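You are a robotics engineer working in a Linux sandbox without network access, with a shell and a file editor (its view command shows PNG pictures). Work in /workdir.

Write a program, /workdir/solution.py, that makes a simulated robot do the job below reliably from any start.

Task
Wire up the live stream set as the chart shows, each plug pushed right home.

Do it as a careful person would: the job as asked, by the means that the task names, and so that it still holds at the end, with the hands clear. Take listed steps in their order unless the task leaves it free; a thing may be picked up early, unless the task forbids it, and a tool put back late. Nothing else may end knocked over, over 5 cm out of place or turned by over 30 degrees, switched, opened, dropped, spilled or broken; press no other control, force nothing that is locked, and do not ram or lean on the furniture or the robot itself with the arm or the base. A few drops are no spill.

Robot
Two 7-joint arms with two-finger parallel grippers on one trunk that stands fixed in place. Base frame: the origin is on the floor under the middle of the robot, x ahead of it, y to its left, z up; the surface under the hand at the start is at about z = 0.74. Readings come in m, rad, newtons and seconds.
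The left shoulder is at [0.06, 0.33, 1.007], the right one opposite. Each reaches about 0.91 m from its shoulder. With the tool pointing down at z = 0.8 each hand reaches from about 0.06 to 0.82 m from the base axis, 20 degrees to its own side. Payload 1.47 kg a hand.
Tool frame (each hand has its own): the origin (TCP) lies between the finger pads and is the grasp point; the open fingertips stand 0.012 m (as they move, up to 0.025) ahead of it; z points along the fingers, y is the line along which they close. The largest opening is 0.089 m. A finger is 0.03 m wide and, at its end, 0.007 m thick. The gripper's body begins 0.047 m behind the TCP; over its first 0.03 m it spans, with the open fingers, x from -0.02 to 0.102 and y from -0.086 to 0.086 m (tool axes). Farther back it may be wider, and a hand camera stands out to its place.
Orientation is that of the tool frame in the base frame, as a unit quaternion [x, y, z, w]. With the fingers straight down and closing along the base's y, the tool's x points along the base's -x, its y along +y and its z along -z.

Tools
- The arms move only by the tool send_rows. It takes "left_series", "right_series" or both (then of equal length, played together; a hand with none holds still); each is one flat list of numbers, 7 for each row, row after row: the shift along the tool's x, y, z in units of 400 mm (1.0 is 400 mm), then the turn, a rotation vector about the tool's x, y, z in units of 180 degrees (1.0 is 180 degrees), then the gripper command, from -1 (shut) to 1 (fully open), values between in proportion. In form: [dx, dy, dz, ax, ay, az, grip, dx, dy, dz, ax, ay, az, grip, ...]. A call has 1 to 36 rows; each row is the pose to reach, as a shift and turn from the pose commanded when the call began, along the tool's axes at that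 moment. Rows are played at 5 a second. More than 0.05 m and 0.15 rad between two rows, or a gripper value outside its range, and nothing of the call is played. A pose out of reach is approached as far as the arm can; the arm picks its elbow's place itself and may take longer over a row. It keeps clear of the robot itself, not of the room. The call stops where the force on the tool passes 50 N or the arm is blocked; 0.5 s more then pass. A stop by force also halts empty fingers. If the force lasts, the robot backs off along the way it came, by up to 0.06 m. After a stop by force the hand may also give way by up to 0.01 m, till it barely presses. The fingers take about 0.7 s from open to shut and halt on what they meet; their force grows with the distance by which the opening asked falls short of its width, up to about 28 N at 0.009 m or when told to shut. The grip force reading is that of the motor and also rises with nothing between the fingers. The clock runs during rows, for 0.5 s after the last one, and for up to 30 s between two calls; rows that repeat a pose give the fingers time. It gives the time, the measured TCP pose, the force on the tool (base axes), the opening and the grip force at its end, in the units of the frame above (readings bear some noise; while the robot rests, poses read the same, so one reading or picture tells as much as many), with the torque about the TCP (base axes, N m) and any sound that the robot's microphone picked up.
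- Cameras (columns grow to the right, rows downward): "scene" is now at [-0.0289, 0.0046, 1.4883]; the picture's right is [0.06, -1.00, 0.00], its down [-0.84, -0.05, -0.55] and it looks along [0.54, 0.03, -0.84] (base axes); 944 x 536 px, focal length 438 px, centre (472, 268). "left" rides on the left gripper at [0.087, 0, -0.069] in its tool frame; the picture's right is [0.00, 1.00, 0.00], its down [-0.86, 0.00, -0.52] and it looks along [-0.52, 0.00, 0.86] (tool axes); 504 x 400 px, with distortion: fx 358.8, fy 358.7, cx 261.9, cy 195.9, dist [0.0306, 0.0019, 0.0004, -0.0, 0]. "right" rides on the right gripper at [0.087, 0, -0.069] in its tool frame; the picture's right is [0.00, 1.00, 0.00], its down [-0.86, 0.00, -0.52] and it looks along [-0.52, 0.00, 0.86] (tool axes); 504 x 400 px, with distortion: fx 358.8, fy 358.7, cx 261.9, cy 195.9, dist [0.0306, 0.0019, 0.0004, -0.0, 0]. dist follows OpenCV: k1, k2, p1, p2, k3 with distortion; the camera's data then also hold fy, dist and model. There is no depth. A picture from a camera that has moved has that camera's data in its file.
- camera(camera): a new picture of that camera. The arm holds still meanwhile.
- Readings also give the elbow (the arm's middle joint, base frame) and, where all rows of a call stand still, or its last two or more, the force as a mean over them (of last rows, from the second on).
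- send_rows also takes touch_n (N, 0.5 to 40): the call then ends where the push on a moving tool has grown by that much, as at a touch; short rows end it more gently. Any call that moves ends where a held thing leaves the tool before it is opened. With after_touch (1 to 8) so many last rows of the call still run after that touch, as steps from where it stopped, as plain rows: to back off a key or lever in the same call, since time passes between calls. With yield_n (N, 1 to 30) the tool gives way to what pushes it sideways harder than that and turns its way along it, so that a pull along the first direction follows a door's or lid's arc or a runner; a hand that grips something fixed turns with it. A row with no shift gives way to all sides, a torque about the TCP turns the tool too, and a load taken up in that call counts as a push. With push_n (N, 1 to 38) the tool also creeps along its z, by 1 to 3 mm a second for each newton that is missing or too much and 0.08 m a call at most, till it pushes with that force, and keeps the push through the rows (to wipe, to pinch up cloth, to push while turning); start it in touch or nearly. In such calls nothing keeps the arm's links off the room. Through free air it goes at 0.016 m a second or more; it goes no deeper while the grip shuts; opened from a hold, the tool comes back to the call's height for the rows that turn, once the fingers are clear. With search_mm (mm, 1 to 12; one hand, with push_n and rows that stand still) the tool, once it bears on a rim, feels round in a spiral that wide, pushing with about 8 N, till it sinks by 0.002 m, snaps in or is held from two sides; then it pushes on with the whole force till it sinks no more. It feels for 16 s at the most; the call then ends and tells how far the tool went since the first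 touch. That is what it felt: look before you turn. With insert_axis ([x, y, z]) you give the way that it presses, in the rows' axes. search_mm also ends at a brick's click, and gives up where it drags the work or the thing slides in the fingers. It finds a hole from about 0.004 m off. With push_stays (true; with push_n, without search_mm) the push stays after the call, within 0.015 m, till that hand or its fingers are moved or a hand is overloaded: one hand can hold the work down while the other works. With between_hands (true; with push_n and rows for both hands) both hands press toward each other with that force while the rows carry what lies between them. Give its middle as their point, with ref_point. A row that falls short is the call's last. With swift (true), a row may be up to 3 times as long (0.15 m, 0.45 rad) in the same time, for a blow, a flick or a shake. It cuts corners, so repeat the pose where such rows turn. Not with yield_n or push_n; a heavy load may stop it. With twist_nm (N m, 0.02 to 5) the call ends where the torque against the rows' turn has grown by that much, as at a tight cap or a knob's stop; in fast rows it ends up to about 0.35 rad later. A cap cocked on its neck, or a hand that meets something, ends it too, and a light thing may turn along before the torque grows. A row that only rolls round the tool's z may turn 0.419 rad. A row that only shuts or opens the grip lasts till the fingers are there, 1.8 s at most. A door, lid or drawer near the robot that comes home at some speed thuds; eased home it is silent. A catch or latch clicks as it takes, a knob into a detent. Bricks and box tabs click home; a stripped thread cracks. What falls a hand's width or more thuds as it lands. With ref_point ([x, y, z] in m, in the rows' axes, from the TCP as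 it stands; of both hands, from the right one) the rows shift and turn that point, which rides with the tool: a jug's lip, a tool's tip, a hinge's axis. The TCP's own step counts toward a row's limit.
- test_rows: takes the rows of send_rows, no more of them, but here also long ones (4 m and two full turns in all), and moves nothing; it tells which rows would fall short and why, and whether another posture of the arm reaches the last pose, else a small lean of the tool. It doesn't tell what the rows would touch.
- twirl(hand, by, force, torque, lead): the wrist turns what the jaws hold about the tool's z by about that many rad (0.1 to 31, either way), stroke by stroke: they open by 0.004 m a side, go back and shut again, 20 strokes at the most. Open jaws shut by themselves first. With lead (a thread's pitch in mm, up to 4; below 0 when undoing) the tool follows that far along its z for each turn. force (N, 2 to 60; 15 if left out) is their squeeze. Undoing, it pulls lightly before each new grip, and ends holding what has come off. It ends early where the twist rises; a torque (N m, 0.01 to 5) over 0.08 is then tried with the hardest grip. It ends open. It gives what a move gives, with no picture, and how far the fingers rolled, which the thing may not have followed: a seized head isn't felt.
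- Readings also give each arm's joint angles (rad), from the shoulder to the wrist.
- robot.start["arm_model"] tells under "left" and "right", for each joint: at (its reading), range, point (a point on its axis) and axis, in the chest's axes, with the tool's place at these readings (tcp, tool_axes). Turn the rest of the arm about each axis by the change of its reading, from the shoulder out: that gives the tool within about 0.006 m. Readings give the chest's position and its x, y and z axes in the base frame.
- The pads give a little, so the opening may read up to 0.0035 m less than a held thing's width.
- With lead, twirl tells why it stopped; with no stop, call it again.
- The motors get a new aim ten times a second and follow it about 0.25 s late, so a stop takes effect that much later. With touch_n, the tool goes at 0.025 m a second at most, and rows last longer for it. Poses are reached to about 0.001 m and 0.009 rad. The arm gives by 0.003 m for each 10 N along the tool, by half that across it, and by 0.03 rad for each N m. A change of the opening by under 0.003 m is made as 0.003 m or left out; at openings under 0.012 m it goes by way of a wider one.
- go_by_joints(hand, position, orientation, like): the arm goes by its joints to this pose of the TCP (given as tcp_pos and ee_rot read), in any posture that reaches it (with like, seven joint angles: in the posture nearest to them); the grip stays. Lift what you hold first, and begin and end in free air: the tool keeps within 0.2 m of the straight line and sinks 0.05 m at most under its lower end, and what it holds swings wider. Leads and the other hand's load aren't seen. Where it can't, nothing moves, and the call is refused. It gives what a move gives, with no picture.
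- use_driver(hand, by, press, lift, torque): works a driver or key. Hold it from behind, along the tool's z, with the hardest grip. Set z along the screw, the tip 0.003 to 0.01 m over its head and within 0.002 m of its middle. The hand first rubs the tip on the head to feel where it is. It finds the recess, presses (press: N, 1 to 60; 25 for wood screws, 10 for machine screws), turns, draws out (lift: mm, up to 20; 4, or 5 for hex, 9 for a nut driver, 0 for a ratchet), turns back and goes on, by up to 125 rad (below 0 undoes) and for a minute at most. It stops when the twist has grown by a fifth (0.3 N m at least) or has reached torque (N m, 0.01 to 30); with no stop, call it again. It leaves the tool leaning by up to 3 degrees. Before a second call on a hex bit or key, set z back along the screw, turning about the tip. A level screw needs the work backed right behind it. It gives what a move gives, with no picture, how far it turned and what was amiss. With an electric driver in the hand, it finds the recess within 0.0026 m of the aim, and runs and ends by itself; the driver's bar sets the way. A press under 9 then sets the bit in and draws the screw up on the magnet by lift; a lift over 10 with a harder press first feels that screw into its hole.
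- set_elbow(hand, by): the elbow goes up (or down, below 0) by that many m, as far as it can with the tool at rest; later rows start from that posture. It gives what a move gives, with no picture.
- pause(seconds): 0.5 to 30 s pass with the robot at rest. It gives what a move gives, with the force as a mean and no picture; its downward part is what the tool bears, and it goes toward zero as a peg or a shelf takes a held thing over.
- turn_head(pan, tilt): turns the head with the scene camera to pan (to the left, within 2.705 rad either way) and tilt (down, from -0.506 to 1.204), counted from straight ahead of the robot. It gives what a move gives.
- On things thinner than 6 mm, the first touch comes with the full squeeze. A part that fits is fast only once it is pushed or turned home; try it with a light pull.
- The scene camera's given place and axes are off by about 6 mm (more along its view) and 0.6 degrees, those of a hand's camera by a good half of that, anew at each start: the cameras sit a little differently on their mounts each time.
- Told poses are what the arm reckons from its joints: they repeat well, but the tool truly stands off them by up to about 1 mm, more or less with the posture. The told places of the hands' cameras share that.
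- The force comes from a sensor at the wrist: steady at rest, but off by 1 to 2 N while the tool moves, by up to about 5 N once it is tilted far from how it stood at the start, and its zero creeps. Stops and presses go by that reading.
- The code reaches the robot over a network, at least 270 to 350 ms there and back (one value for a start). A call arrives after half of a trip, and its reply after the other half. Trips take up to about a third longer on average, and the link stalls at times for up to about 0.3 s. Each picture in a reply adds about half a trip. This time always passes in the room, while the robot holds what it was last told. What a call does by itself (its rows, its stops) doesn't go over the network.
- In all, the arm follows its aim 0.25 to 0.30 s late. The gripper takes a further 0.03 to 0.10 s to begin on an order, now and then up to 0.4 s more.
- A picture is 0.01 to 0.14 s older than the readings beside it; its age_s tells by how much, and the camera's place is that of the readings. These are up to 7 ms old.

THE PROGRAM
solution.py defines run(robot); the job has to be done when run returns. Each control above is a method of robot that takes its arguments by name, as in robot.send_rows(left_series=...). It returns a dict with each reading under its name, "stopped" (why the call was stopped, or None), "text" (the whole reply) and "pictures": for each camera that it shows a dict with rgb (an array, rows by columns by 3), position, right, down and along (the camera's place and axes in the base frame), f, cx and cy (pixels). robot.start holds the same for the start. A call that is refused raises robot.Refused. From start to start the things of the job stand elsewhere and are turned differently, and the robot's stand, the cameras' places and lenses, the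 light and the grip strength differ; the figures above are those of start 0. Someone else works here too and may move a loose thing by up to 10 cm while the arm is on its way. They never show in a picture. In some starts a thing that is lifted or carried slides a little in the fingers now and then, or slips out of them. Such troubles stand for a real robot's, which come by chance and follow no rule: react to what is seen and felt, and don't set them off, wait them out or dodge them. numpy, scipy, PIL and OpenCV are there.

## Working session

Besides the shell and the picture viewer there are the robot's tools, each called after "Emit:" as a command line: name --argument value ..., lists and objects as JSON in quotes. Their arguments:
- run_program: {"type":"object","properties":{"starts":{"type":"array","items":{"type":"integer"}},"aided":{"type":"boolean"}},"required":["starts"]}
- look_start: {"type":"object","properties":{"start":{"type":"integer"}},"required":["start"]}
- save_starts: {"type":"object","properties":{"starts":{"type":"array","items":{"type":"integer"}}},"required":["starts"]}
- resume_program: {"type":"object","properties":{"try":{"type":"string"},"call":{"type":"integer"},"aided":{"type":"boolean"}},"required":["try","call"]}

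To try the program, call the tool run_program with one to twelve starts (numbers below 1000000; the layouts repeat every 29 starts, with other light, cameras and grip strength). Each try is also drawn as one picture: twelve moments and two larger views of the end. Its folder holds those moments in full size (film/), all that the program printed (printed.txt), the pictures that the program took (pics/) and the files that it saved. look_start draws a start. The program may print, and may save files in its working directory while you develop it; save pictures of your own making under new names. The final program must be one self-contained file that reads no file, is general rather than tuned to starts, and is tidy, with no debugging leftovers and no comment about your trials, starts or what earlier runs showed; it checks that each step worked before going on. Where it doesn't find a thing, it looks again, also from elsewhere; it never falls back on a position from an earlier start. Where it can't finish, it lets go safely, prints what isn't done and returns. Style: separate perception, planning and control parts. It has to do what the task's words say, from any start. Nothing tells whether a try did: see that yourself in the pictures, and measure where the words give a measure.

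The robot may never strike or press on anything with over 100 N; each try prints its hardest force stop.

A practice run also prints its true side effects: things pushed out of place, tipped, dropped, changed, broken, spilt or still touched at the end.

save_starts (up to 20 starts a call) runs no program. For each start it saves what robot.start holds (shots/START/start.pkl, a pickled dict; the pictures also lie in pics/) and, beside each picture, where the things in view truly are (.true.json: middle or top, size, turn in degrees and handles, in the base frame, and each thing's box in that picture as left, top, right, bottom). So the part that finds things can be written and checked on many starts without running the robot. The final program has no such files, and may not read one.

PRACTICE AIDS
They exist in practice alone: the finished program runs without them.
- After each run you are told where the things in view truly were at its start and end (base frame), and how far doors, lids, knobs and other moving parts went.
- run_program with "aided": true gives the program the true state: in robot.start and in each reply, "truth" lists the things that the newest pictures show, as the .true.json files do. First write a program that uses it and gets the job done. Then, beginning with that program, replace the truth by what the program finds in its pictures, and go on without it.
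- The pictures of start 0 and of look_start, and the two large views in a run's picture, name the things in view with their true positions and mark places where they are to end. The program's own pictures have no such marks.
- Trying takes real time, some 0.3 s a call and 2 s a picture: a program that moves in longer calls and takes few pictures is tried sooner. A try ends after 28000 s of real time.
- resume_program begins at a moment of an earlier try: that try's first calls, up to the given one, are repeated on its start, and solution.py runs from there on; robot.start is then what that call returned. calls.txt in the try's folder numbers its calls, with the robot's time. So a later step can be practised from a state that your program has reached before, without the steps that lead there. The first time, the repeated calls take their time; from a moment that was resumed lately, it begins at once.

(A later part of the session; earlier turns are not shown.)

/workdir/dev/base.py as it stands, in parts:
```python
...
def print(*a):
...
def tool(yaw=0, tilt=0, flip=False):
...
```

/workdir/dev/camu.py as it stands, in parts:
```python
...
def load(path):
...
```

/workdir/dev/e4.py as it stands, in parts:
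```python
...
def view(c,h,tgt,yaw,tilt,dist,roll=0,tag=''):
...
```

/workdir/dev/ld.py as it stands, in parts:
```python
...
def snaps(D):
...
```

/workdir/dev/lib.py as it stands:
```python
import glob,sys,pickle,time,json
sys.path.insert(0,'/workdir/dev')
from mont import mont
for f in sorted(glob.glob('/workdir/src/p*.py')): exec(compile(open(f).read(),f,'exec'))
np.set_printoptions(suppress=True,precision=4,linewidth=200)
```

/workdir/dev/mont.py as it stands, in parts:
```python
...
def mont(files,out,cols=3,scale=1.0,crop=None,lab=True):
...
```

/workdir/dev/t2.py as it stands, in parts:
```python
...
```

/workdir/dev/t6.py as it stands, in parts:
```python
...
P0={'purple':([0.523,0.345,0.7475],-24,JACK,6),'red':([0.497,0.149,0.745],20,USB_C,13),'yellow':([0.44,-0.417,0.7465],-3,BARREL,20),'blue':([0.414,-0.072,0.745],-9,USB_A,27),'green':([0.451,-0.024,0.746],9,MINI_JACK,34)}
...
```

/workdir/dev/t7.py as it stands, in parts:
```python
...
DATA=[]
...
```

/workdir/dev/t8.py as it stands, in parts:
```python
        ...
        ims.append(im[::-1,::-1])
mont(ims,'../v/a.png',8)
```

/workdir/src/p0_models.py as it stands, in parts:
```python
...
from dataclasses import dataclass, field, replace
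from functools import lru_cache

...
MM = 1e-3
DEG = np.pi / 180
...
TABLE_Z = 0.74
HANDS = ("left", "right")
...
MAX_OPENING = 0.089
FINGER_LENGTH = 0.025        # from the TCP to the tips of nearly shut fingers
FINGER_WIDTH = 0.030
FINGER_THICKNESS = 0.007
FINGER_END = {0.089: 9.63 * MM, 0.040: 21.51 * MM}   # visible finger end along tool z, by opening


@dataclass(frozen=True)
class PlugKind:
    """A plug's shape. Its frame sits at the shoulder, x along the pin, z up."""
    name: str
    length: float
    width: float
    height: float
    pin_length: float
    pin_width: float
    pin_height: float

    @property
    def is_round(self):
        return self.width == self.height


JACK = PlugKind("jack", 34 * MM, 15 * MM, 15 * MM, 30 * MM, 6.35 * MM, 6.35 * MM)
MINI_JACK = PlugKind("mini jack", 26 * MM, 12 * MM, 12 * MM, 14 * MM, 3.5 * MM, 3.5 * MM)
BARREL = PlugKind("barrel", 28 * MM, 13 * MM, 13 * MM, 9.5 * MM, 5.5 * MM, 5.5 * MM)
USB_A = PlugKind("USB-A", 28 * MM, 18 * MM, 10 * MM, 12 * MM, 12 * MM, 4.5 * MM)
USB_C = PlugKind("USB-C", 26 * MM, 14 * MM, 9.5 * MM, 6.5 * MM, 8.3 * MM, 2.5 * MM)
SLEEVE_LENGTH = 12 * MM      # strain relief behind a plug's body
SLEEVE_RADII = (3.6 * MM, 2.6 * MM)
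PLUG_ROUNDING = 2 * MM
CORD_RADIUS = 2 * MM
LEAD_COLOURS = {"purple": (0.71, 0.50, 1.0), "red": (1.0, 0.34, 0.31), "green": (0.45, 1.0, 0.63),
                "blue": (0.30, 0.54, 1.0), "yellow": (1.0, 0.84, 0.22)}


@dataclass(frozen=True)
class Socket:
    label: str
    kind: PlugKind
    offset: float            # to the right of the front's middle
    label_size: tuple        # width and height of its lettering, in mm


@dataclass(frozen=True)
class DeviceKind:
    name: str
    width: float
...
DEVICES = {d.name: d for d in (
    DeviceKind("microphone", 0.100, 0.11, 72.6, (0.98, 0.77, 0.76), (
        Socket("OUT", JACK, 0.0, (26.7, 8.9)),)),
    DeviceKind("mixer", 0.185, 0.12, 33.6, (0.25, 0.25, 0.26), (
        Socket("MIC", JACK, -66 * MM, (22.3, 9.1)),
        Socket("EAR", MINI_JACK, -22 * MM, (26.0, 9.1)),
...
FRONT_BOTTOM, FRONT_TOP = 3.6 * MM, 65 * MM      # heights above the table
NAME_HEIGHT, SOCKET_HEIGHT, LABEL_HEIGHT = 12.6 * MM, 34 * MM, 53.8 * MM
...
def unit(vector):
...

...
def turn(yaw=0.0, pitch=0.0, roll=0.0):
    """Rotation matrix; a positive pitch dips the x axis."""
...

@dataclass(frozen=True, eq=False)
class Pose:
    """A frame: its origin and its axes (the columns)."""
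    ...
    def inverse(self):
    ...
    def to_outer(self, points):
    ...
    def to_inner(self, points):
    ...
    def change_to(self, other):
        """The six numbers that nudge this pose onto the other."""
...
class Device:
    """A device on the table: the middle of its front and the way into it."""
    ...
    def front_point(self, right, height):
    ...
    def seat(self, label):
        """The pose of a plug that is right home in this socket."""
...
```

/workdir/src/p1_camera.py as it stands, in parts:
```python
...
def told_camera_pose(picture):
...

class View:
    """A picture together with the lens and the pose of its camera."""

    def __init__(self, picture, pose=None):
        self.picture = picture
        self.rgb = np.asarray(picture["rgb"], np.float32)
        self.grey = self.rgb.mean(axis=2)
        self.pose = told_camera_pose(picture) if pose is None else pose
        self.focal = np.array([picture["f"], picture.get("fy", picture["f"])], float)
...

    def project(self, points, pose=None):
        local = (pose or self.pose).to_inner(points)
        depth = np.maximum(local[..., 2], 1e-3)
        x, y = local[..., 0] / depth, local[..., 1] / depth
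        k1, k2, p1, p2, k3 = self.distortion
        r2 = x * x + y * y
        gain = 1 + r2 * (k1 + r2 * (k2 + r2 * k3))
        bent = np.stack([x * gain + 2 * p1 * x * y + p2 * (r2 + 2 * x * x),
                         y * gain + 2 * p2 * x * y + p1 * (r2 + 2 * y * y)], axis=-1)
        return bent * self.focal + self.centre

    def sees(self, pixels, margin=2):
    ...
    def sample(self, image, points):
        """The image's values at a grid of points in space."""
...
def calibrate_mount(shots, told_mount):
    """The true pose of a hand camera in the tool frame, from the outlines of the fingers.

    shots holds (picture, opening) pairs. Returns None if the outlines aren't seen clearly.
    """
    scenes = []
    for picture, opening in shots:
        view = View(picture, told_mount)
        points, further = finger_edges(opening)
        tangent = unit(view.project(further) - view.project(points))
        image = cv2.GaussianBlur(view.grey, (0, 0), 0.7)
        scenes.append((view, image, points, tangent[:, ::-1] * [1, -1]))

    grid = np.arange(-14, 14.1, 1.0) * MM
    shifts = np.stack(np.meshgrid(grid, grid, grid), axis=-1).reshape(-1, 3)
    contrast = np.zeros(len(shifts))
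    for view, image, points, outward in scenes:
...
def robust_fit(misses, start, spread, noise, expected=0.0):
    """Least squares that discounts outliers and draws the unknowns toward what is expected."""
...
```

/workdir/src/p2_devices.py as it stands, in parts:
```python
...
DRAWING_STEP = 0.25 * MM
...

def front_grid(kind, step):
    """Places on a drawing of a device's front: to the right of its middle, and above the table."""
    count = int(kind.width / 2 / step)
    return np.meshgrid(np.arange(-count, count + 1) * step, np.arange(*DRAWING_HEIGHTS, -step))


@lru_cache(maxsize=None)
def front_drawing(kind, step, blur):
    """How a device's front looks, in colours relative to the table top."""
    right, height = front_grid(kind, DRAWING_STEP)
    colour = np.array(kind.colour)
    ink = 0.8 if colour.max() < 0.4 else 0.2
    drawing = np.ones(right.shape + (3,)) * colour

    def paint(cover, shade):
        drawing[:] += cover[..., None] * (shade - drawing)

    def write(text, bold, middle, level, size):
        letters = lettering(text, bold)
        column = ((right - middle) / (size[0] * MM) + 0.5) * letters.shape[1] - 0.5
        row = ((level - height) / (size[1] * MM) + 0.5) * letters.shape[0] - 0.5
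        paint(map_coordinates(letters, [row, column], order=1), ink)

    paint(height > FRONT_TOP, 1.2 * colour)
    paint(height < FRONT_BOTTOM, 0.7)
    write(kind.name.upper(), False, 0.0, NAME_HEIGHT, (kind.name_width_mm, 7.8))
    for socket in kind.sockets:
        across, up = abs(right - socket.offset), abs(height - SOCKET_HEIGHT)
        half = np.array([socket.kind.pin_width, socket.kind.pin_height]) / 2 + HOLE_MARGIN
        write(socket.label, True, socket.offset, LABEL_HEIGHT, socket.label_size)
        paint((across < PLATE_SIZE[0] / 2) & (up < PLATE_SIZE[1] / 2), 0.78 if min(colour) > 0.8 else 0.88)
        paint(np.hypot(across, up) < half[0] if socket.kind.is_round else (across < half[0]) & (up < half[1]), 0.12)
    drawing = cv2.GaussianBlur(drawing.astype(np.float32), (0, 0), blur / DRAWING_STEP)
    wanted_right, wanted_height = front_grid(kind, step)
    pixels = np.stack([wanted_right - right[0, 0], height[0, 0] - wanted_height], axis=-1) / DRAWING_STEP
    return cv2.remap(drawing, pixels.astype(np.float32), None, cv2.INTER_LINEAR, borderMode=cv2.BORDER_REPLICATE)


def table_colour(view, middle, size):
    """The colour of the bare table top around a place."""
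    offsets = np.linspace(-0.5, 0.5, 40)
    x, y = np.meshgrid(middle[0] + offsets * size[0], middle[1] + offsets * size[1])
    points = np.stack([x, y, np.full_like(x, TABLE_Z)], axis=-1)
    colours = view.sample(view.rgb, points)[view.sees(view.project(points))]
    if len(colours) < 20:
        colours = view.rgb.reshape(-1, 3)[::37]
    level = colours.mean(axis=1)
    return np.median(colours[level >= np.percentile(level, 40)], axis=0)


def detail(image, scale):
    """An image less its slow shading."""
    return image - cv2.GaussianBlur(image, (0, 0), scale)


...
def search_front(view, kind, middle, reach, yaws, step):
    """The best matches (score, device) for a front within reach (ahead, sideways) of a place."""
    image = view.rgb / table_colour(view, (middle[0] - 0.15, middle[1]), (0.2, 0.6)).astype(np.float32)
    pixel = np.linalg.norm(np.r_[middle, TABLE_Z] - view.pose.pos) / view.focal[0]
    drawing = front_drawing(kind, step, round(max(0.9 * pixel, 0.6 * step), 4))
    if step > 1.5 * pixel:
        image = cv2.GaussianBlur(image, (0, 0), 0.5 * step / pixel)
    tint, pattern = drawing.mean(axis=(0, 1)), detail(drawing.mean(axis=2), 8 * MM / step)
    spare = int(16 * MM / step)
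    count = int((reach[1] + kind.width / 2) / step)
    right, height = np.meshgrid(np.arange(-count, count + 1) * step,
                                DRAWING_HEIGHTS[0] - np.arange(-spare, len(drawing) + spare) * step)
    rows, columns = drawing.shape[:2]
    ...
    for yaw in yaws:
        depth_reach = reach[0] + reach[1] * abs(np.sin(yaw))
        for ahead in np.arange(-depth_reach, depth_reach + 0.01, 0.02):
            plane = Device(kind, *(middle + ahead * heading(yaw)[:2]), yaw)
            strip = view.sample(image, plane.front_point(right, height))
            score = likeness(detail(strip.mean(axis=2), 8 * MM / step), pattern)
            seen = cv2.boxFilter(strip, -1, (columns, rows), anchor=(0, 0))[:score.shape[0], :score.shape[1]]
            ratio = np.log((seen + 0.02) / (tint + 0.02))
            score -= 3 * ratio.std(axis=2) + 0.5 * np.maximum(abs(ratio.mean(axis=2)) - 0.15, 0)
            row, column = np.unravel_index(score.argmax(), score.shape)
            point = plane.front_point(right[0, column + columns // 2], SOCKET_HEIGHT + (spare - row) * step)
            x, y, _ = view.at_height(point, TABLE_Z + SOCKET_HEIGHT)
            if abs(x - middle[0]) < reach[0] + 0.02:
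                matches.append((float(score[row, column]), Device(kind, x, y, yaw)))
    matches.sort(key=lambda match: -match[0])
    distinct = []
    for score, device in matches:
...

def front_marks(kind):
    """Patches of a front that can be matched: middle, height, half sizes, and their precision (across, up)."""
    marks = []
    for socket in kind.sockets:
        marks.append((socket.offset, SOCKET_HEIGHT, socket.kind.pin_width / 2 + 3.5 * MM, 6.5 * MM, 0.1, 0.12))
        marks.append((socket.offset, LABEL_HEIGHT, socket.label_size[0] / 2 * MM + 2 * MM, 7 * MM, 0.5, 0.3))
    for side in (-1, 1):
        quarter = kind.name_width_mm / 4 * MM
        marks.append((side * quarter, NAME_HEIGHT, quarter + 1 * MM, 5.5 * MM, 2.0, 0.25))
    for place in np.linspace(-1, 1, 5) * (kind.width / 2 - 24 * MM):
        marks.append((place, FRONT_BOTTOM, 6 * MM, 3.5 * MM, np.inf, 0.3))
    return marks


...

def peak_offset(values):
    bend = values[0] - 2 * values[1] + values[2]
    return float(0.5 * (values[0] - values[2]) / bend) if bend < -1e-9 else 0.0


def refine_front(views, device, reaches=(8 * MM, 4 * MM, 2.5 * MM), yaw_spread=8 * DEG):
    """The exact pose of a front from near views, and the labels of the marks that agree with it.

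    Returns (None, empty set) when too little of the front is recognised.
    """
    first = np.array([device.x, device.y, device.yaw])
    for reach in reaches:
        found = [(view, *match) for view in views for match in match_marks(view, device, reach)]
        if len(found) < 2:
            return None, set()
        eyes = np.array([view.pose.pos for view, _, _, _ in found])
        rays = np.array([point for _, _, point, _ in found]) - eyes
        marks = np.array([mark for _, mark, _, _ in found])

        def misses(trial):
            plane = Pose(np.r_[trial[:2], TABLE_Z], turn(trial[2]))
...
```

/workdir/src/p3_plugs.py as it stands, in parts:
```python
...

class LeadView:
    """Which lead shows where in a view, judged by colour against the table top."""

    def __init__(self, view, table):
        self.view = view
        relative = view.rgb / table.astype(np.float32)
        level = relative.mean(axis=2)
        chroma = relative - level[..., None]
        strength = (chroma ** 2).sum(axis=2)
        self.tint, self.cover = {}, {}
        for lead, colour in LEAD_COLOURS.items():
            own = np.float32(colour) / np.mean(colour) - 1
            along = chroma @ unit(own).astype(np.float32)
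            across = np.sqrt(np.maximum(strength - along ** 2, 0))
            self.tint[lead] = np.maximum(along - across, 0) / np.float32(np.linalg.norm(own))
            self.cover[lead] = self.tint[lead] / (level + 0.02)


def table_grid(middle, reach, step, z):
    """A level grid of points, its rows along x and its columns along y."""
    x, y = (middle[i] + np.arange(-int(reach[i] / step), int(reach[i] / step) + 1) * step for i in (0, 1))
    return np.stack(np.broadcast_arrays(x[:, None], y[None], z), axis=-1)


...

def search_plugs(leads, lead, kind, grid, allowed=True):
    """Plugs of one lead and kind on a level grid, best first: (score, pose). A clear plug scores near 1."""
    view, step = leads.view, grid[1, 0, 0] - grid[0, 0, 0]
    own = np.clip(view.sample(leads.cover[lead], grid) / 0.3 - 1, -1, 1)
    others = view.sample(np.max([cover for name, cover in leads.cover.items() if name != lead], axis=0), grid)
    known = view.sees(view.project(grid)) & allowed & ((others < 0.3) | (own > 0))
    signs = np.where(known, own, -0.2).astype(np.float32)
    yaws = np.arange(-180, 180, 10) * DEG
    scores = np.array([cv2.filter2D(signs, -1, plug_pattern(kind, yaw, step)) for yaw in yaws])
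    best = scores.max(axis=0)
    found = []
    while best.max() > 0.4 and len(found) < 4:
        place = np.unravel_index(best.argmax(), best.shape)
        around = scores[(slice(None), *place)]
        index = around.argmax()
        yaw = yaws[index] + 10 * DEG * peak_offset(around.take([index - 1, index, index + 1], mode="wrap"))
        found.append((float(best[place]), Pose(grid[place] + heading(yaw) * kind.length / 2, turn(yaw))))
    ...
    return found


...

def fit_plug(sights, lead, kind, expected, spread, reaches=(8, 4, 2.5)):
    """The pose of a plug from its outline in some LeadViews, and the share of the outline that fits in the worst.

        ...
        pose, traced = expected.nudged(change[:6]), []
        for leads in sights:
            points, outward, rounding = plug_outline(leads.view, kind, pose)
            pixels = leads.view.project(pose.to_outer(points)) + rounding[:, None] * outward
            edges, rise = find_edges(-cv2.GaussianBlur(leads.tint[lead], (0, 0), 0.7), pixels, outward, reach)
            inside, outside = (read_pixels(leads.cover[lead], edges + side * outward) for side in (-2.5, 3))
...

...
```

View /workdir/v/a.png

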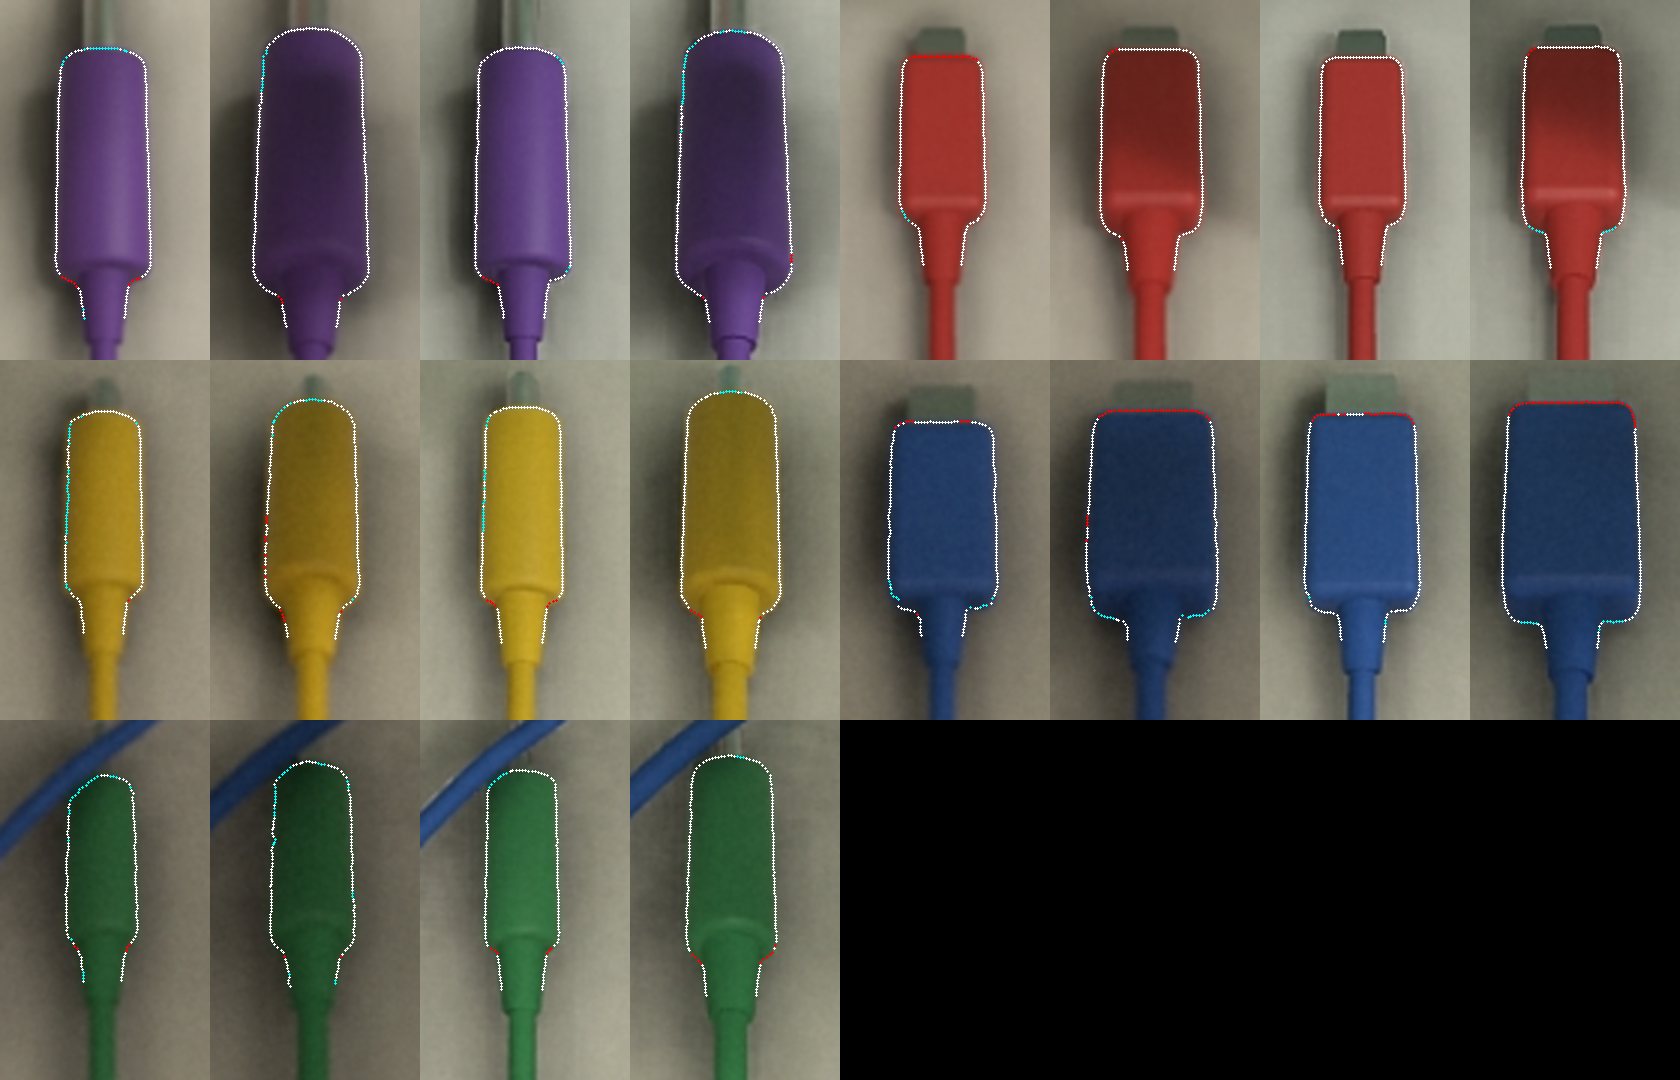

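```bash
cd /workdir && python - <<'EOF'
import json
t=json.load(open('shots/0/pics/000_scene.true.json')) if 0 else None
import glob
f=glob.glob('shots/0/pics/*scene*.true.json')[0]; t=json.load(open(f))
for x in (t if isinstance(t,list) else t.get('things',t)):
    if 'plug' in str(x.get('name','')): print(x)
EOF
python - <<'EOF'
p='/workdir/src/p0_models.py'; s=open(p).read()
a=s.index('JACK = PlugKind'); b=s.index('CORD_RADIUS')
s=s[:a]+'''JACK = PlugKind("jack", *np.array([35.0, 15.0, 15.0, 0.2, 30.0, 6.35, 6.35]) * MM)
MINI_JACK = PlugKind("mini jack", *np.array([27.3, 12.0, 12.0, 0.2, 14.0, 3.5, 3.5]) * MM)
BARREL = PlugKind("barrel", *np.array([29.0, 13.0, 13.0, 0.2, 9.5, 5.5, 5.5]) * MM)
USB_A = PlugKind("USB-A", *np.array([31.6, 18.0, 10.5, 2.5, 9.0, 12.0, 4.5]) * MM)
USB_C = PlugKind("USB-C", *np.array([27.6, 14.0, 10.0, 2.5, 6.5, 8.3, 2.5]) * MM)
SLEEVE_LENGTH = 11 * MM      # strain relief behind a plug's body
SLEEVE_RADII = (4.1 * MM, 2.9 * MM)
'''+s[b:]
s=s.replace('''    height: float
    pin_length''','''    height: float
    rounding: float
    pin_length''')
open(p,'w').write(s)
p='/workdir/src/p3_plugs.py'; s=open(p).read()
s=s.replace('PLUG_ROUNDING','kind.rounding'); open(p,'w').write(s)
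EOF
cd dev; cat > t9.py <<'EOF'
from t7 import *
ims=[]
for D,c,k,p,L,S in sorted(DATA,key=lambda d:d[1]):
    if not D.endswith(('t0','87')): continue
    f,_=fit_plug(L[:2],c,k,Pose(np.r_[p.pos[:2],TABLE_Z+k.height/2],p.axes),np.r_[5*MM,5*MM,.01*MM,.1*DEG,.01*DEG,10*DEG])
    print(c,(p.change_to(f)[:2]*1e3).round(1),'shoulder-centre',(f.to_inner(P0[c][0])*1e3).round(1))
    b,a=np.meshgrid(np.arange(10,-10,-0.1)*MM,np.arange(34,-54,-0.1)*MM)
    for j in (0,1):
        v=L[j].view; z=np.where(a>0,k.pin_height/2 if not k.is_round else k.pin_height/4,0)
        im=np.clip(v.sample(v.rgb,f.to_outer(np.stack([a,b,z],-1)))[:,:,::-1]*1.3,0,255).astype(np.uint8).copy()
        for m in range(-54,35): cv2.line(im,(0,int((34-m)*10)),(25 if m%10==0 else 16 if m%5==0 else 8,int((34-m)*10)),(0,0,0),1)
        for m in (k.pin_length,-k.length,-k.length-SLEEVE_LENGTH): cv2.line(im,(130,int(340-m*1e4)),(160,int(340-m*1e4)),(255,255,255),1)
        ims.append(im[:,:165])
mont([i for n,i in enumerate(ims) if n%4 in (1,2)],'../v/a.png',10)
EOF
python t9.py
```

```text
{'name': 'purple plug', 'centre': [0.523, 0.345, 0.747], 'size': [0.015, 0.015, 0.076], 'yaw': -114.0, 'tilt': 90, 'foot_top_z': [0.74, 0.755], 'box': [312, 215, 337, 242]}
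{'name': 'purple plug', 'centre': [0.479, 0.246, 0.747], 'size': [0.015, 0.015, 0.076], 'yaw': -114.0, 'tilt': 90, 'foot_top_z': [0.74, 0.755], 'box': [356, 234, 379, 262]}
{'name': 'red plug', 'centre': [0.497, 0.149, 0.745], 'size': [0.014, 0.01, 0.044], 'yaw': -70.0, 'tilt': 90, 'foot_top_z': [0.74, 0.749], 'box': [411, 235, 420, 252]}
{'name': 'red plug', 'centre': [0.533, 0.047, 0.745], 'size': [0.018, 0.01, 0.051], 'yaw': -70.0, 'tilt': 90, 'foot_top_z': [0.74, 0.75], 'box': [460, 222, 472, 242]}
{'name': 'green plug', 'centre': [0.433, 0.083, 0.746], 'size': [0.012, 0.012, 0.052], 'yaw': -80.0, 'tilt': 90, 'foot_top_z': [0.74, 0.752], 'box': [441, 260, 448, 283]}
{'name': 'green plug', 'centre': [0.451, -0.024, 0.746], 'size': [0.012, 0.012, 0.052], 'yaw': -81.0, 'tilt': 90, 'foot_top_z': [0.74, 0.752], 'box': [495, 256, 503, 278]}
{'name': 'blue plug', 'centre': [0.414, -0.072, 0.745], 'size': [0.018, 0.01, 0.051], 'yaw': -99.0, 'tilt': 90, 'foot_top_z': [0.74, 0.75], 'box': [517, 273, 529, 295]}
{'name': 'blue plug', 'centre': [0.398, -0.178, 0.745], 'size': [0.014, 0.01, 0.044], 'yaw': -99.0, 'tilt': 90, 'foot_top_z': [0.74, 0.749], 'box': [574, 284, 583, 304]}
{'name': 'yellow plug', 'centre': [0.446, -0.309, 0.746], 'size': [0.013, 0.013, 0.05], 'yaw': -93.0, 'tilt': 90, 'foot_top_z': [0.74, 0.753], 'box': [640, 266, 648, 288]}
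{'name': 'yellow plug', 'centre': [0.44, -0.417, 0.746], 'size': [0.013, 0.013, 0.05], 'yaw': -93.0, 'tilt': 90, 'foot_top_z': [0.74, 0.753], 'box': [695, 271, 705, 293]}
blue [-0.6 -0.3] shoulder-centre [-16.2   0.3  -0.3]
blue [0.1 0.4] shoulder-centre [-16.9  -0.4  -0.3]
green [-0.7 -0.3] shoulder-centre [-11.5   0.4   0. ]
green [0.1 0.2] shoulder-centre [-12.3  -0.2   0. ]
purple [ 0.8 -0.3] shoulder-centre [-8.8  0.3 -0. ]
purple [-0.5 -1.2] shoulder-centre [-7.5  1.2  0. ]
red [-0.1  0. ] shoulder-centre [-15.9  -0.    0. ]
red [-2.2  0. ] shoulder-centre [-13.8  -0.    0. ]
yellow [-0.7  0. ] shoulder-centre [-14.6   0.    0. ]
yellow [0.7 0.1] shoulder-centre [-15.9  -0.1   0. ]
```

View /workdir/v/a.png

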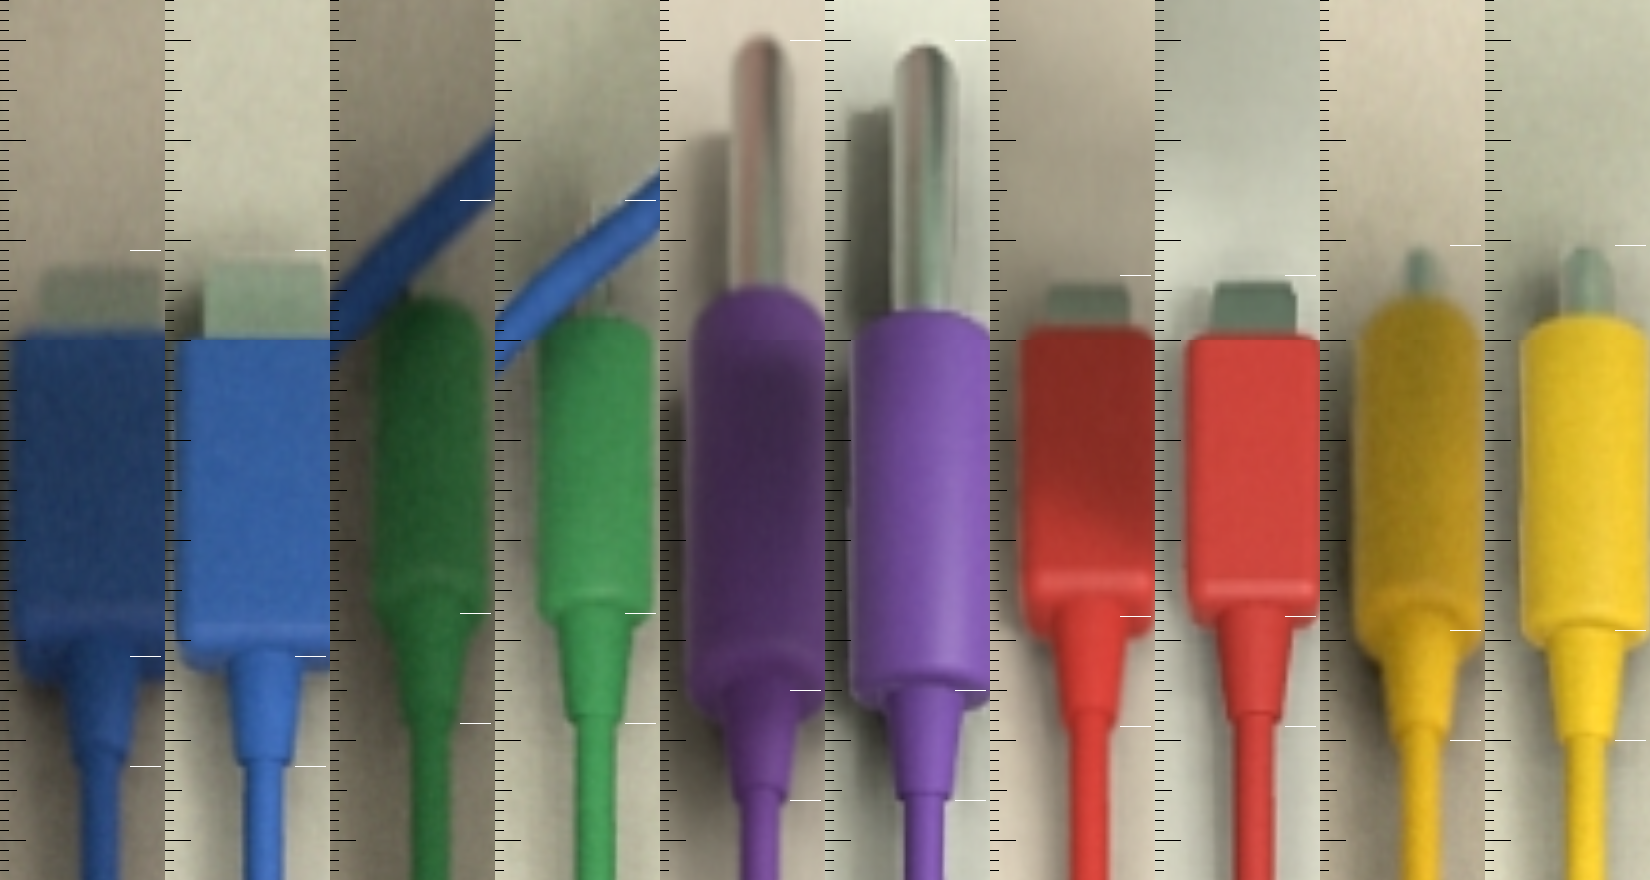

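```bash
cd /workdir && python - <<'EOF'
p='src/p0_models.py'; s=open(p).read()
s=s.replace("10.5, 2.5, 9.0, 12.0, 4.5]","10.2, 2.4, 8.0, 12.0, 4.5]").replace("[27.6, 14.0, 10.0, 2.5, 6.5, 8.3, 2.5]","[27.4, 14.0, 9.6, 2.3, 6.0, 8.3, 2.5]")
s=s.replace("from functools import lru_cache","from functools import cached_property, lru_cache")
s=s.replace('''FINGER_LENGTH = 0.025        # from the TCP to the tips of nearly shut fingers
FINGER_WIDTH = 0.030
FINGER_THICKNESS = 0.007
FINGER_END = {0.089: 9.63 * MM, 0.040: 21.51 * MM}   # visible finger end along tool z, by opening
''','''FINGER_LENGTH = 0.025        # from the TCP to the tips of nearly shut fingers
FINGER_WIDTH = 0.030
FINGER_THICKNESS = 0.007
FINGER_END = {0.089: 9.63 * MM, 0.040: 21.51 * MM, 0.015: 22.5 * MM}   # as seen, along tool z, by opening
# A finger and its linkage as boxes, in mm: across its width, out from its pad, back from its end.
FINGER_BOXES = (((-16, 16), (0, 8), (0, 40)), ((-8, 8), (0, 15), (11, 50)),
                ((-10, 12), (2, 19), (32, 52)), ((-10, 10), (4, 32), (46, 75)))
''')
s=s.replace('''@dataclass(frozen=True, eq=False)
class Pose:''','''def box_corners(*ranges):
    return np.stack(np.meshgrid(*ranges), axis=-1).reshape(-1, 3)


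@dataclass(frozen=True, eq=False)
class Pose:''')
open(p,'w').write(s)

p='src/p1_camera.py'; s=open(p).read()
a=s.index('class View:'); b=s.index('    def project(')
s=s[:a]+'''def table_white(picture):
    """The colour of the table top in a picture that shows mostly the table."""
    rgb = np.asarray(picture["rgb"], np.float32)
    rows, columns = rgb.shape[:2]
    colours = rgb[rows // 4:rows * 5 // 8:2, columns // 4:columns * 3 // 4:2].reshape(-1, 3)
    level = colours.mean(axis=1)
    return np.median(colours[level >= np.percentile(level, 50)], axis=0)


class View:
    """A picture, in colours relative to the table top, with the lens and the pose of its camera."""

    def __init__(self, picture, pose, white):
        self.rgb = np.asarray(picture["rgb"], np.float32) / white
        self.grey = self.rgb.mean(axis=2)
        self.pose = pose
        self.focal = np.array([picture["f"], picture.get("fy", picture["f"])], float)
        self.centre = np.array([picture["cx"], picture["cy"]], float)
        self.distortion = np.array(picture.get("dist", np.zeros(5)), float)
        self.unhidden = np.ones(self.grey.shape, np.float32)

    @cached_property
    def tint(self):
        """For each lead, how much of its hue each pixel holds."""
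        chroma = self.rgb - self.grey[..., None]
        strength = (chroma ** 2).sum(axis=2)
        tints = {}
        for lead, colour in LEAD_COLOURS.items():
            own = np.float32(colour / np.mean(colour) - 1)
            along = chroma @ unit(own)
            tints[lead] = np.maximum(along - np.sqrt(np.maximum(strength - along ** 2, 0)), 0) / np.linalg.norm(own)
        return tints

    @cached_property
    def cover(self):
        """For each lead, the share of each pixel that it covers, whatever the shade."""
        return {lead: tint / (self.grey + np.float32(0.02)) for lead, tint in self.tint.items()}

    def any_lead(self, but=None):
        return np.max([cover for lead, cover in self.cover.items() if lead != but], axis=0)

    def hide(self, corners):
        """Mark what lies behind a convex shape as hidden."""
        pixels = np.clip(self.project(corners), -2000, 2000).round().astype(np.int32)
        cv2.fillConvexPoly(self.unhidden, cv2.convexHull(pixels), 0.0)

    def hide_fingers(self, tool, opening):
        end = np.interp(-opening, -np.array(list(FINGER_END)), list(FINGER_END.values()))
        for box in FINGER_BOXES:
            for side in (1, -1):
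                self.hide(tool.to_outer(box_corners(*box) * MM * [1, side, -1] + [0, side * opening / 2, end]))

'''+s[b:]
s=s.replace('''        view = View(picture, told_mount)
''','''        view = View(picture, told_mount, np.float32(1.0))
''')
open(p,'w').write(s)

p='src/p2_devices.py'; s=open(p).read()
a=s.index('def front_marks'); b=s.index('def peak_offset')
s=s[:a]+'''@dataclass(frozen=True)
class Mark:
    """A patch of a front that can be matched; its precision (across, up) is in mm."""
    name: str
    place: tuple
    half_size: tuple
    precision: tuple
    mix: tuple = (1.0, 1.0, 1.0)


def front_marks(kind):
    marks = []
    for socket in kind.sockets:
        marks.append(Mark(socket.label, (socket.offset, SOCKET_HEIGHT),
                          (socket.kind.pin_width / 2 + 3.5 * MM, 6.5 * MM), (0.1, 0.12)))
        marks.append(Mark("label " + socket.label, (socket.offset, LABEL_HEIGHT),
                          (socket.label_size[0] / 2 * MM + 2 * MM, 7 * MM), (0.5, 0.3)))
    quarter = kind.name_width_mm / 4 * MM
    hue = tuple(np.subtract(kind.colour, np.mean(kind.colour)))
    for side in (-1, 1):
        marks.append(Mark(f"name {side}", (side * quarter, NAME_HEIGHT), (quarter + 1 * MM, 5.5 * MM), (2.0, 0.25)))
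        if np.linalg.norm(hue) > 0.1:
            marks.append(Mark(f"corner {side}", (side * (kind.width / 2 - 3 * MM), FRONT_BOTTOM + 3 * MM),
                              (8 * MM, 8 * MM), (1.0, 0.5), hue))
    return marks


def partial_likeness(image, seen, pattern):
    """Correlation with a pattern at each place, over the pixels that are seen; 0 where too few are."""
    image, pattern = image - image.mean(), pattern - pattern.mean()
    everywhere = np.ones_like(pattern)

    def total(values, weights):
        return cv2.matchTemplate(values * seen, weights, cv2.TM_CCORR)
    count = total(1, everywhere) + 1e-6
    image_mean, pattern_mean = total(image, everywhere) / count, total(1, pattern) / count
    image_power = total(image ** 2, everywhere) / count - image_mean ** 2
    pattern_power = total(1, pattern ** 2) / count - pattern_mean ** 2
    product = total(image, pattern) / count - image_mean * pattern_mean
    enough = (count > 0.35 * pattern.size) & (pattern_power > 0.5 * pattern.var())
    return enough * product / np.sqrt(np.maximum(image_power * pattern_power, 1e-14))


def match_marks(view, device, reach):
    """Where the marks of a front are really seen: (mark, a point on its sight line)."""
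    step = 0.5 * MM
    pixel = np.linalg.norm(device.front_point(0.0, SOCKET_HEIGHT) - view.pose.pos) / view.focal[0]
    drawing = front_drawing(device.kind, step, round(max(1.1 * pixel, 0.4 * MM), 4), 6 * MM)
    right, height = front_grid(device.kind, step, 6 * MM)
    unhidden = cv2.erode(view.unhidden * (view.any_lead() < 0.45), np.ones((3, 3)))
    spare = int(reach / step)
    found = []
    for mark in front_marks(device.kind):
        columns = np.flatnonzero(abs(right[0] - mark.place[0]) <= mark.half_size[0])
        rows = np.flatnonzero(abs(height[:, 0] - mark.place[1]) <= mark.half_size[1])
        points = device.front_point(*np.meshgrid(
            right[0, columns[0]] + np.arange(-spare, len(columns) + spare) * step,
            height[rows[0], 0] - np.arange(-spare, len(rows) + spare) * step))
        mix = np.float32(mark.mix)
        score = partial_likeness(view.sample(view.rgb, points) @ mix, np.floor(view.sample(unhidden, points) + 0.01),
                                 drawing[np.ix_(rows, columns)] @ mix)
        row, column = np.unravel_index(score.argmax(), score.shape)
        if score[row, column] > 0.6 and 0 < row < 2 * spare and 0 < column < 2 * spare:
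            across = column - spare + peak_offset(score[row, column - 1:column + 2])
            down = row - spare + peak_offset(score[row - 1:row + 2, column])
            found.append((mark, device.front_point(mark.place[0] + across * step, mark.place[1] - down * step)))
    return found


'''+s[b:s.index('def refine_front')]+'''def refine_front(view, device, reaches=(8 * MM, 4 * MM, 2.5 * MM), yaw_spread=8 * DEG):
    """The exact pose of a front from a near view, and the names of the marks that agree with it.

    The device is None when too little of the front is recognised.
    """
    first = np.array([device.x, device.y, device.yaw])
    for reach in reaches:
        found = match_marks(view, device, reach)
        if len(found) < 2:
            return None, set()
        rays = np.array([point for _, point in found]) - view.pose.pos
        places = np.array([mark.place for mark, _ in found])
        precision = np.array([mark.precision for mark, _ in found])

        def misses(trial):
            plane = Pose(np.r_[trial[:2], TABLE_Z], turn(trial[2]))
            eye, ray = plane.to_inner(view.pose.pos), rays @ plane.axes
            hits = eye - ray * eye[0] / ray[:, :1]
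            return (hits[:, 1:] * [-1, 1] - places) / MM

        pose = np.array([device.x, device.y, device.yaw])
        for slack in (reach / MM / 4, 0.0):
            pose = robust_fit(lambda trial: (misses(trial) / (precision + slack)).ravel(), pose,
                              np.array([0.02, 0.02, yaw_spread]), noise=1.0, expected=first)
        device = Device(device.kind, *pose)
    agreeing = {mark.name for (mark, _), miss in zip(found, abs(misses(pose)) - 2 * precision) if miss.max() < 0.6}
    return (device, agreeing) if len(agreeing) >= 2 else (None, set())


'''
s=s.replace('''def front_grid(kind, step):
    """Places on a drawing of a device's front: to the right of its middle, and above the table."""
    count = int(kind.width / 2 / step)''','''def front_grid(kind, step, margin):
    """Places on a drawing of a device's front: to the right of its middle, and above the table."""
    count = int((kind.width / 2 + margin) / step)''')
s=s.replace('def front_drawing(kind, step, blur):','def front_drawing(kind, step, blur, margin):').replace('front_grid(kind, DRAWING_STEP)','front_grid(kind, DRAWING_STEP, margin)').replace('wanted_height = front_grid(kind, step)','wanted_height = front_grid(kind, step, margin)')
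s=s.replace('paint(height < FRONT_BOTTOM, 0.7)','paint((height < FRONT_BOTTOM) | (abs(right) > kind.width / 2 - 1 * MM), 0.7)')
s=s.replace("round(max(0.9 * pixel, 0.6 * step), 4))","round(max(0.9 * pixel, 0.6 * step), 4), -3 * MM)")
s=s.replace('''    image = view.rgb / table_colour(view, (middle[0] - 0.15, middle[1]), (0.2, 0.6)).astype(np.float32)
''','''    image = view.rgb
''')
a=s.index('def table_colour'); b=s.index('def detail')
s=s[:a]+s[b:]
s=s.replace("np.maximum(abs(ratio.mean(axis=2)) - 0.15, 0)","np.maximum(abs(ratio.mean(axis=2)) - 0.25, 0)")
open(p,'w').write(s)

p='src/p3_plugs.py'; s=open(p).read()
a=s.index('class LeadView'); b=s.index('def table_grid')
s=s[:a]+s[b:]
s=s.replace('def search_plugs(leads,','def search_plugs(view,').replace("    view, step = leads.view, grid","    step = grid").replace('leads.view','view').replace('leads.cover','view.cover').replace('leads.tint','view.tint')
s=s.replace("np.max([cover for name, cover in view.cover.items() if name != lead], axis=0)","view.any_lead(but=lead)").replace("known = view.sees(view.project(grid)) & allowed","known = (view.sample(view.unhidden, grid) > 0.5) & allowed")
s=s.replace('for leads in sights','for view in views').replace('def fit_plug(sights,','def fit_plug(views,').replace('some LeadViews','some views')
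open(p,'w').write(s)
EOF
cd dev && cat > dl.py <<'EOF'
from lib import *
from ld import snaps
DEV0={'microphone':(0.6439,0.3122,21),'mixer':(0.6188,0.1303,-0.5),'charger':(0.5904,-0.066,-9.1),'phone dock':(0.5841,-0.2262,-6.6),'ring light':(0.5887,-0.3956,0)}
def dev0(n): x,y,a=DEV0[n]; return Device(DEVICES[n],x,y,a*DEG)
def tp(s): h=s['h']; return Pose(np.array(s['st'][h+'_tcp_pos']),Rotation.from_quat(s['st'][h+'_ee_rot']).as_matrix())
def views(D):
    S=snaps(D); FIX={};W={}
    for h in HANDS:
        L=[s for s in S if s['h']==h]; F=[s for s in L if s['tag']=='fing']
        M=[tp(s).inverse()@told_camera_pose(s['pic']) for s in L]
        told=Pose(np.median([m.pos for m in M],0),Rotation.from_matrix([m.axes for m in M]).mean().as_matrix())
        FIX[h]=told.inverse()@calibrate_mount([(s['pic'],s['st'][h+'_width']) for s in F],told); W[h]=table_white(F[0]['pic'])
    for s in S:
        h=s['h']; s['v']=View(s['pic'],told_camera_pose(s['pic'])@FIX[h],W[h]); s['v'].hide_fingers(tp(s),s['st'][h+'_width'])
    return S
def show(v): return np.clip(v.rgb[:,:,::-1]*200,0,255).astype(np.uint8).copy()
EOF
cat > t10.py <<'EOF'
from dl import *
ims=[]
for D in sorted(glob.glob('../runs/009_*')):
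  S={s['n']:s for s in views(D)}; 
  for n,name in ((9,'microphone'),(10,'microphone'),(11,'microphone'),(5,'microphone'),(23,'ring light'),(24,'ring light'),(25,'ring light'),(30,'charger'),(31,'charger'),(37,'phone dock'),(38,'phone dock'),(16,'mixer'),(17,'mixer')):
    v=S[n]['v']; d=dev0(name); t=time.time(); r,seen=refine_front(v,d,yaw_spread=3*DEG)
    print(D[-2:],n,S[n]['tag'],name[:3],r and ((d.seat(d.kind.sockets[0].label).to_inner(r.seat(d.kind.sockets[0].label).pos)[:2]*1e3).round(1),round((r.yaw-d.yaw)/DEG,1)),sorted(seen))
  for n in (9,11,12,17):
    v=S[n]['v']; im=show(v); e=cv2.morphologyEx(v.unhidden,cv2.MORPH_GRADIENT,np.ones((2,2)))>0; im[e]=(0,255,255); ims.append(im[::-1,::-1][:220])
mont(ims,'../v/a.png',4,0.8)
EOF
python t10.py
```

```text
t0 9 pre mic None []
t0 10 home mic None []
t0 11 top mic None []
t0 5 above mic (array([0.6, 0.3]), np.float64(0.1)) ['OUT', 'corner 1', 'label OUT', 'name -1', 'name 1']
t0 23 pre rin (array([1.7, 0.2]), np.float64(0.1)) ['corner -1', 'corner 1']
t0 24 home rin (array([2. , 0.1]), np.float64(0.2)) ['corner -1', 'corner 1']
t0 25 top rin (array([0.2, 0.2]), np.float64(-0.9)) ['corner -1', 'label POWER', 'name 1']
t0 30 pre cha (array([-0.1,  0.2]), np.float64(0.2)) ['LAMP', 'PHONE', 'SOUND', 'label PHONE']
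t0 31 home cha (array([0.7, 0.5]), np.float64(0.1)) ['LAMP', 'SOUND', 'label LAMP', 'label SOUND']
t0 37 pre pho (array([-0.1, -0. ]), np.float64(0.2)) ['AUDIO', 'POWER', 'name 1']
t0 38 home pho (array([5.3, 3.2]), np.float64(-0.6)) ['POWER', 'label POWER', 'name 1']
t0 16 pre mix (array([0.8, 0.5]), np.float64(-0.0)) ['EAR', 'LIVE', 'MIC', 'POWER', 'name -1']
t0 17 home mix (array([ 5.6, -2.1]), np.float64(2.1)) ['EAR', 'LIVE', 'MIC', 'label EAR', 'label LIVE', 'name -1']
29 9 pre mic None []
29 10 home mic (array([2.5, 0.8]), np.float64(-0.5)) ['corner -1', 'corner 1']
29 11 top mic None []
29 5 above mic (array([-0.3,  1. ]), np.float64(-0.0)) ['OUT', 'corner 1', 'label OUT', 'name -1', 'name 1']
29 23 pre rin (array([1.6, 0.5]), np.float64(-0.1)) ['corner -1', 'corner 1']
29 24 home rin (array([ 1.8, -0.2]), np.float64(0.1)) ['corner -1', 'corner 1']
29 25 top rin (array([ 0.1, -0.3]), np.float64(-0.7)) ['corner -1', 'label POWER', 'name -1', 'name 1']
29 30 pre cha (array([-0.9,  0. ]), np.float64(-0.0)) ['LAMP', 'PHONE', 'SOUND']
29 31 home cha None []
29 37 pre pho (array([-0.4,  0.4]), np.float64(-0.0)) ['AUDIO', 'POWER', 'name 1']
29 38 home pho (array([7.7, 3.2]), np.float64(-1.4)) ['POWER', 'label POWER', 'name 1']
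29 16 pre mix (array([0.1, 0.7]), np.float64(-0.1)) ['EAR', 'LIVE', 'MIC', 'POWER']
29 17 home mix (array([ 6.4, -2.2]), np.float64(1.9)) ['EAR', 'LIVE', 'MIC', 'label EAR', 'label LIVE', 'name -1']
58 9 pre mic (array([1., 1.]), np.float64(-3.7)) ['OUT', 'corner -1']
58 10 home mic (array([ 3.7, -0.7]), np.float64(0.4)) ['corner -1', 'corner 1']
58 11 top mic None []
58 5 above mic (array([-0.7,  1.6]), np.float64(0.4)) ['OUT', 'corner 1', 'label OUT', 'name -1', 'name 1']
58 23 pre rin (array([2. , 0.8]), np.float64(-0.1)) ['corner -1', 'corner 1']
58 24 home rin (array([2.2, 0.5]), np.float64(0.2)) ['corner -1', 'corner 1']
58 25 top rin (array([0.5, 0.5]), np.float64(-0.6)) ['corner -1', 'label POWER', 'name 1']
58 30 pre cha (array([-0.4,  0.9]), np.float64(0.2)) ['LAMP', 'PHONE', 'SOUND', 'label PHONE']
58 31 home cha (array([3. , 1.4]), np.float64(-0.3)) ['LAMP', 'SOUND', 'label LAMP', 'label SOUND']
58 37 pre pho (array([-0.3,  0.3]), np.float64(0.3)) ['AUDIO', 'POWER', 'name 1']
58 38 home pho (array([0.7, 0.7]), np.float64(-0.6)) ['POWER', 'label POWER', 'name 1']
58 16 pre mix (array([0.1, 0.5]), np.float64(-0.1)) ['EAR', 'LIVE', 'MIC', 'POWER', 'label MIC', 'name -1']
58 17 home mix (array([ 2.4, -1.2]), np.float64(1.4)) ['EAR', 'LIVE', 'MIC', 'label EAR', 'label LIVE', 'name -1']
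87 9 pre mic (array([-1.1,  0.6]), np.float64(-0.3)) ['OUT', 'corner -1', 'corner 1']
87 10 home mic (array([ 2.2, -1.2]), np.float64(0.4)) ['corner -1', 'corner 1']
87 11 top mic None []
87 5 above mic (array([-2. ,  1.7]), np.float64(0.4)) ['OUT', 'corner 1', 'label OUT', 'name -1', 'name 1']
87 23 pre rin (array([3.3, 0.6]), np.float64(0.2)) ['corner -1', 'corner 1']
87 24 home rin (array([3.3, 0.3]), np.float64(0.2)) ['corner -1', 'corner 1']
87 25 top rin (array([1.9, 0.1]), np.float64(-0.6)) ['corner -1', 'label POWER', 'name 1']
87 30 pre cha (array([0.6, 1. ]), np.float64(0.2)) ['LAMP', 'PHONE', 'SOUND', 'label PHONE']
87 31 home cha (array([3.8, 1.8]), np.float64(-0.3)) ['LAMP', 'SOUND', 'label LAMP', 'label SOUND']
87 37 pre pho (array([1.2, 0.6]), np.float64(0.2)) ['AUDIO', 'POWER', 'name 1']
87 38 home pho (array([8.1, 2.1]), np.float64(0.1)) ['POWER', 'label POWER']
87 16 pre mix (array([-2.2, -0.3]), np.float64(-0.1)) ['EAR', 'MIC', 'POWER', 'label EAR', 'label LIVE', 'name -1']
87 17 home mix (array([ 3.4, -2.9]), np.float64(2.0)) ['EAR', 'MIC', 'label EAR', 'name -1']
```

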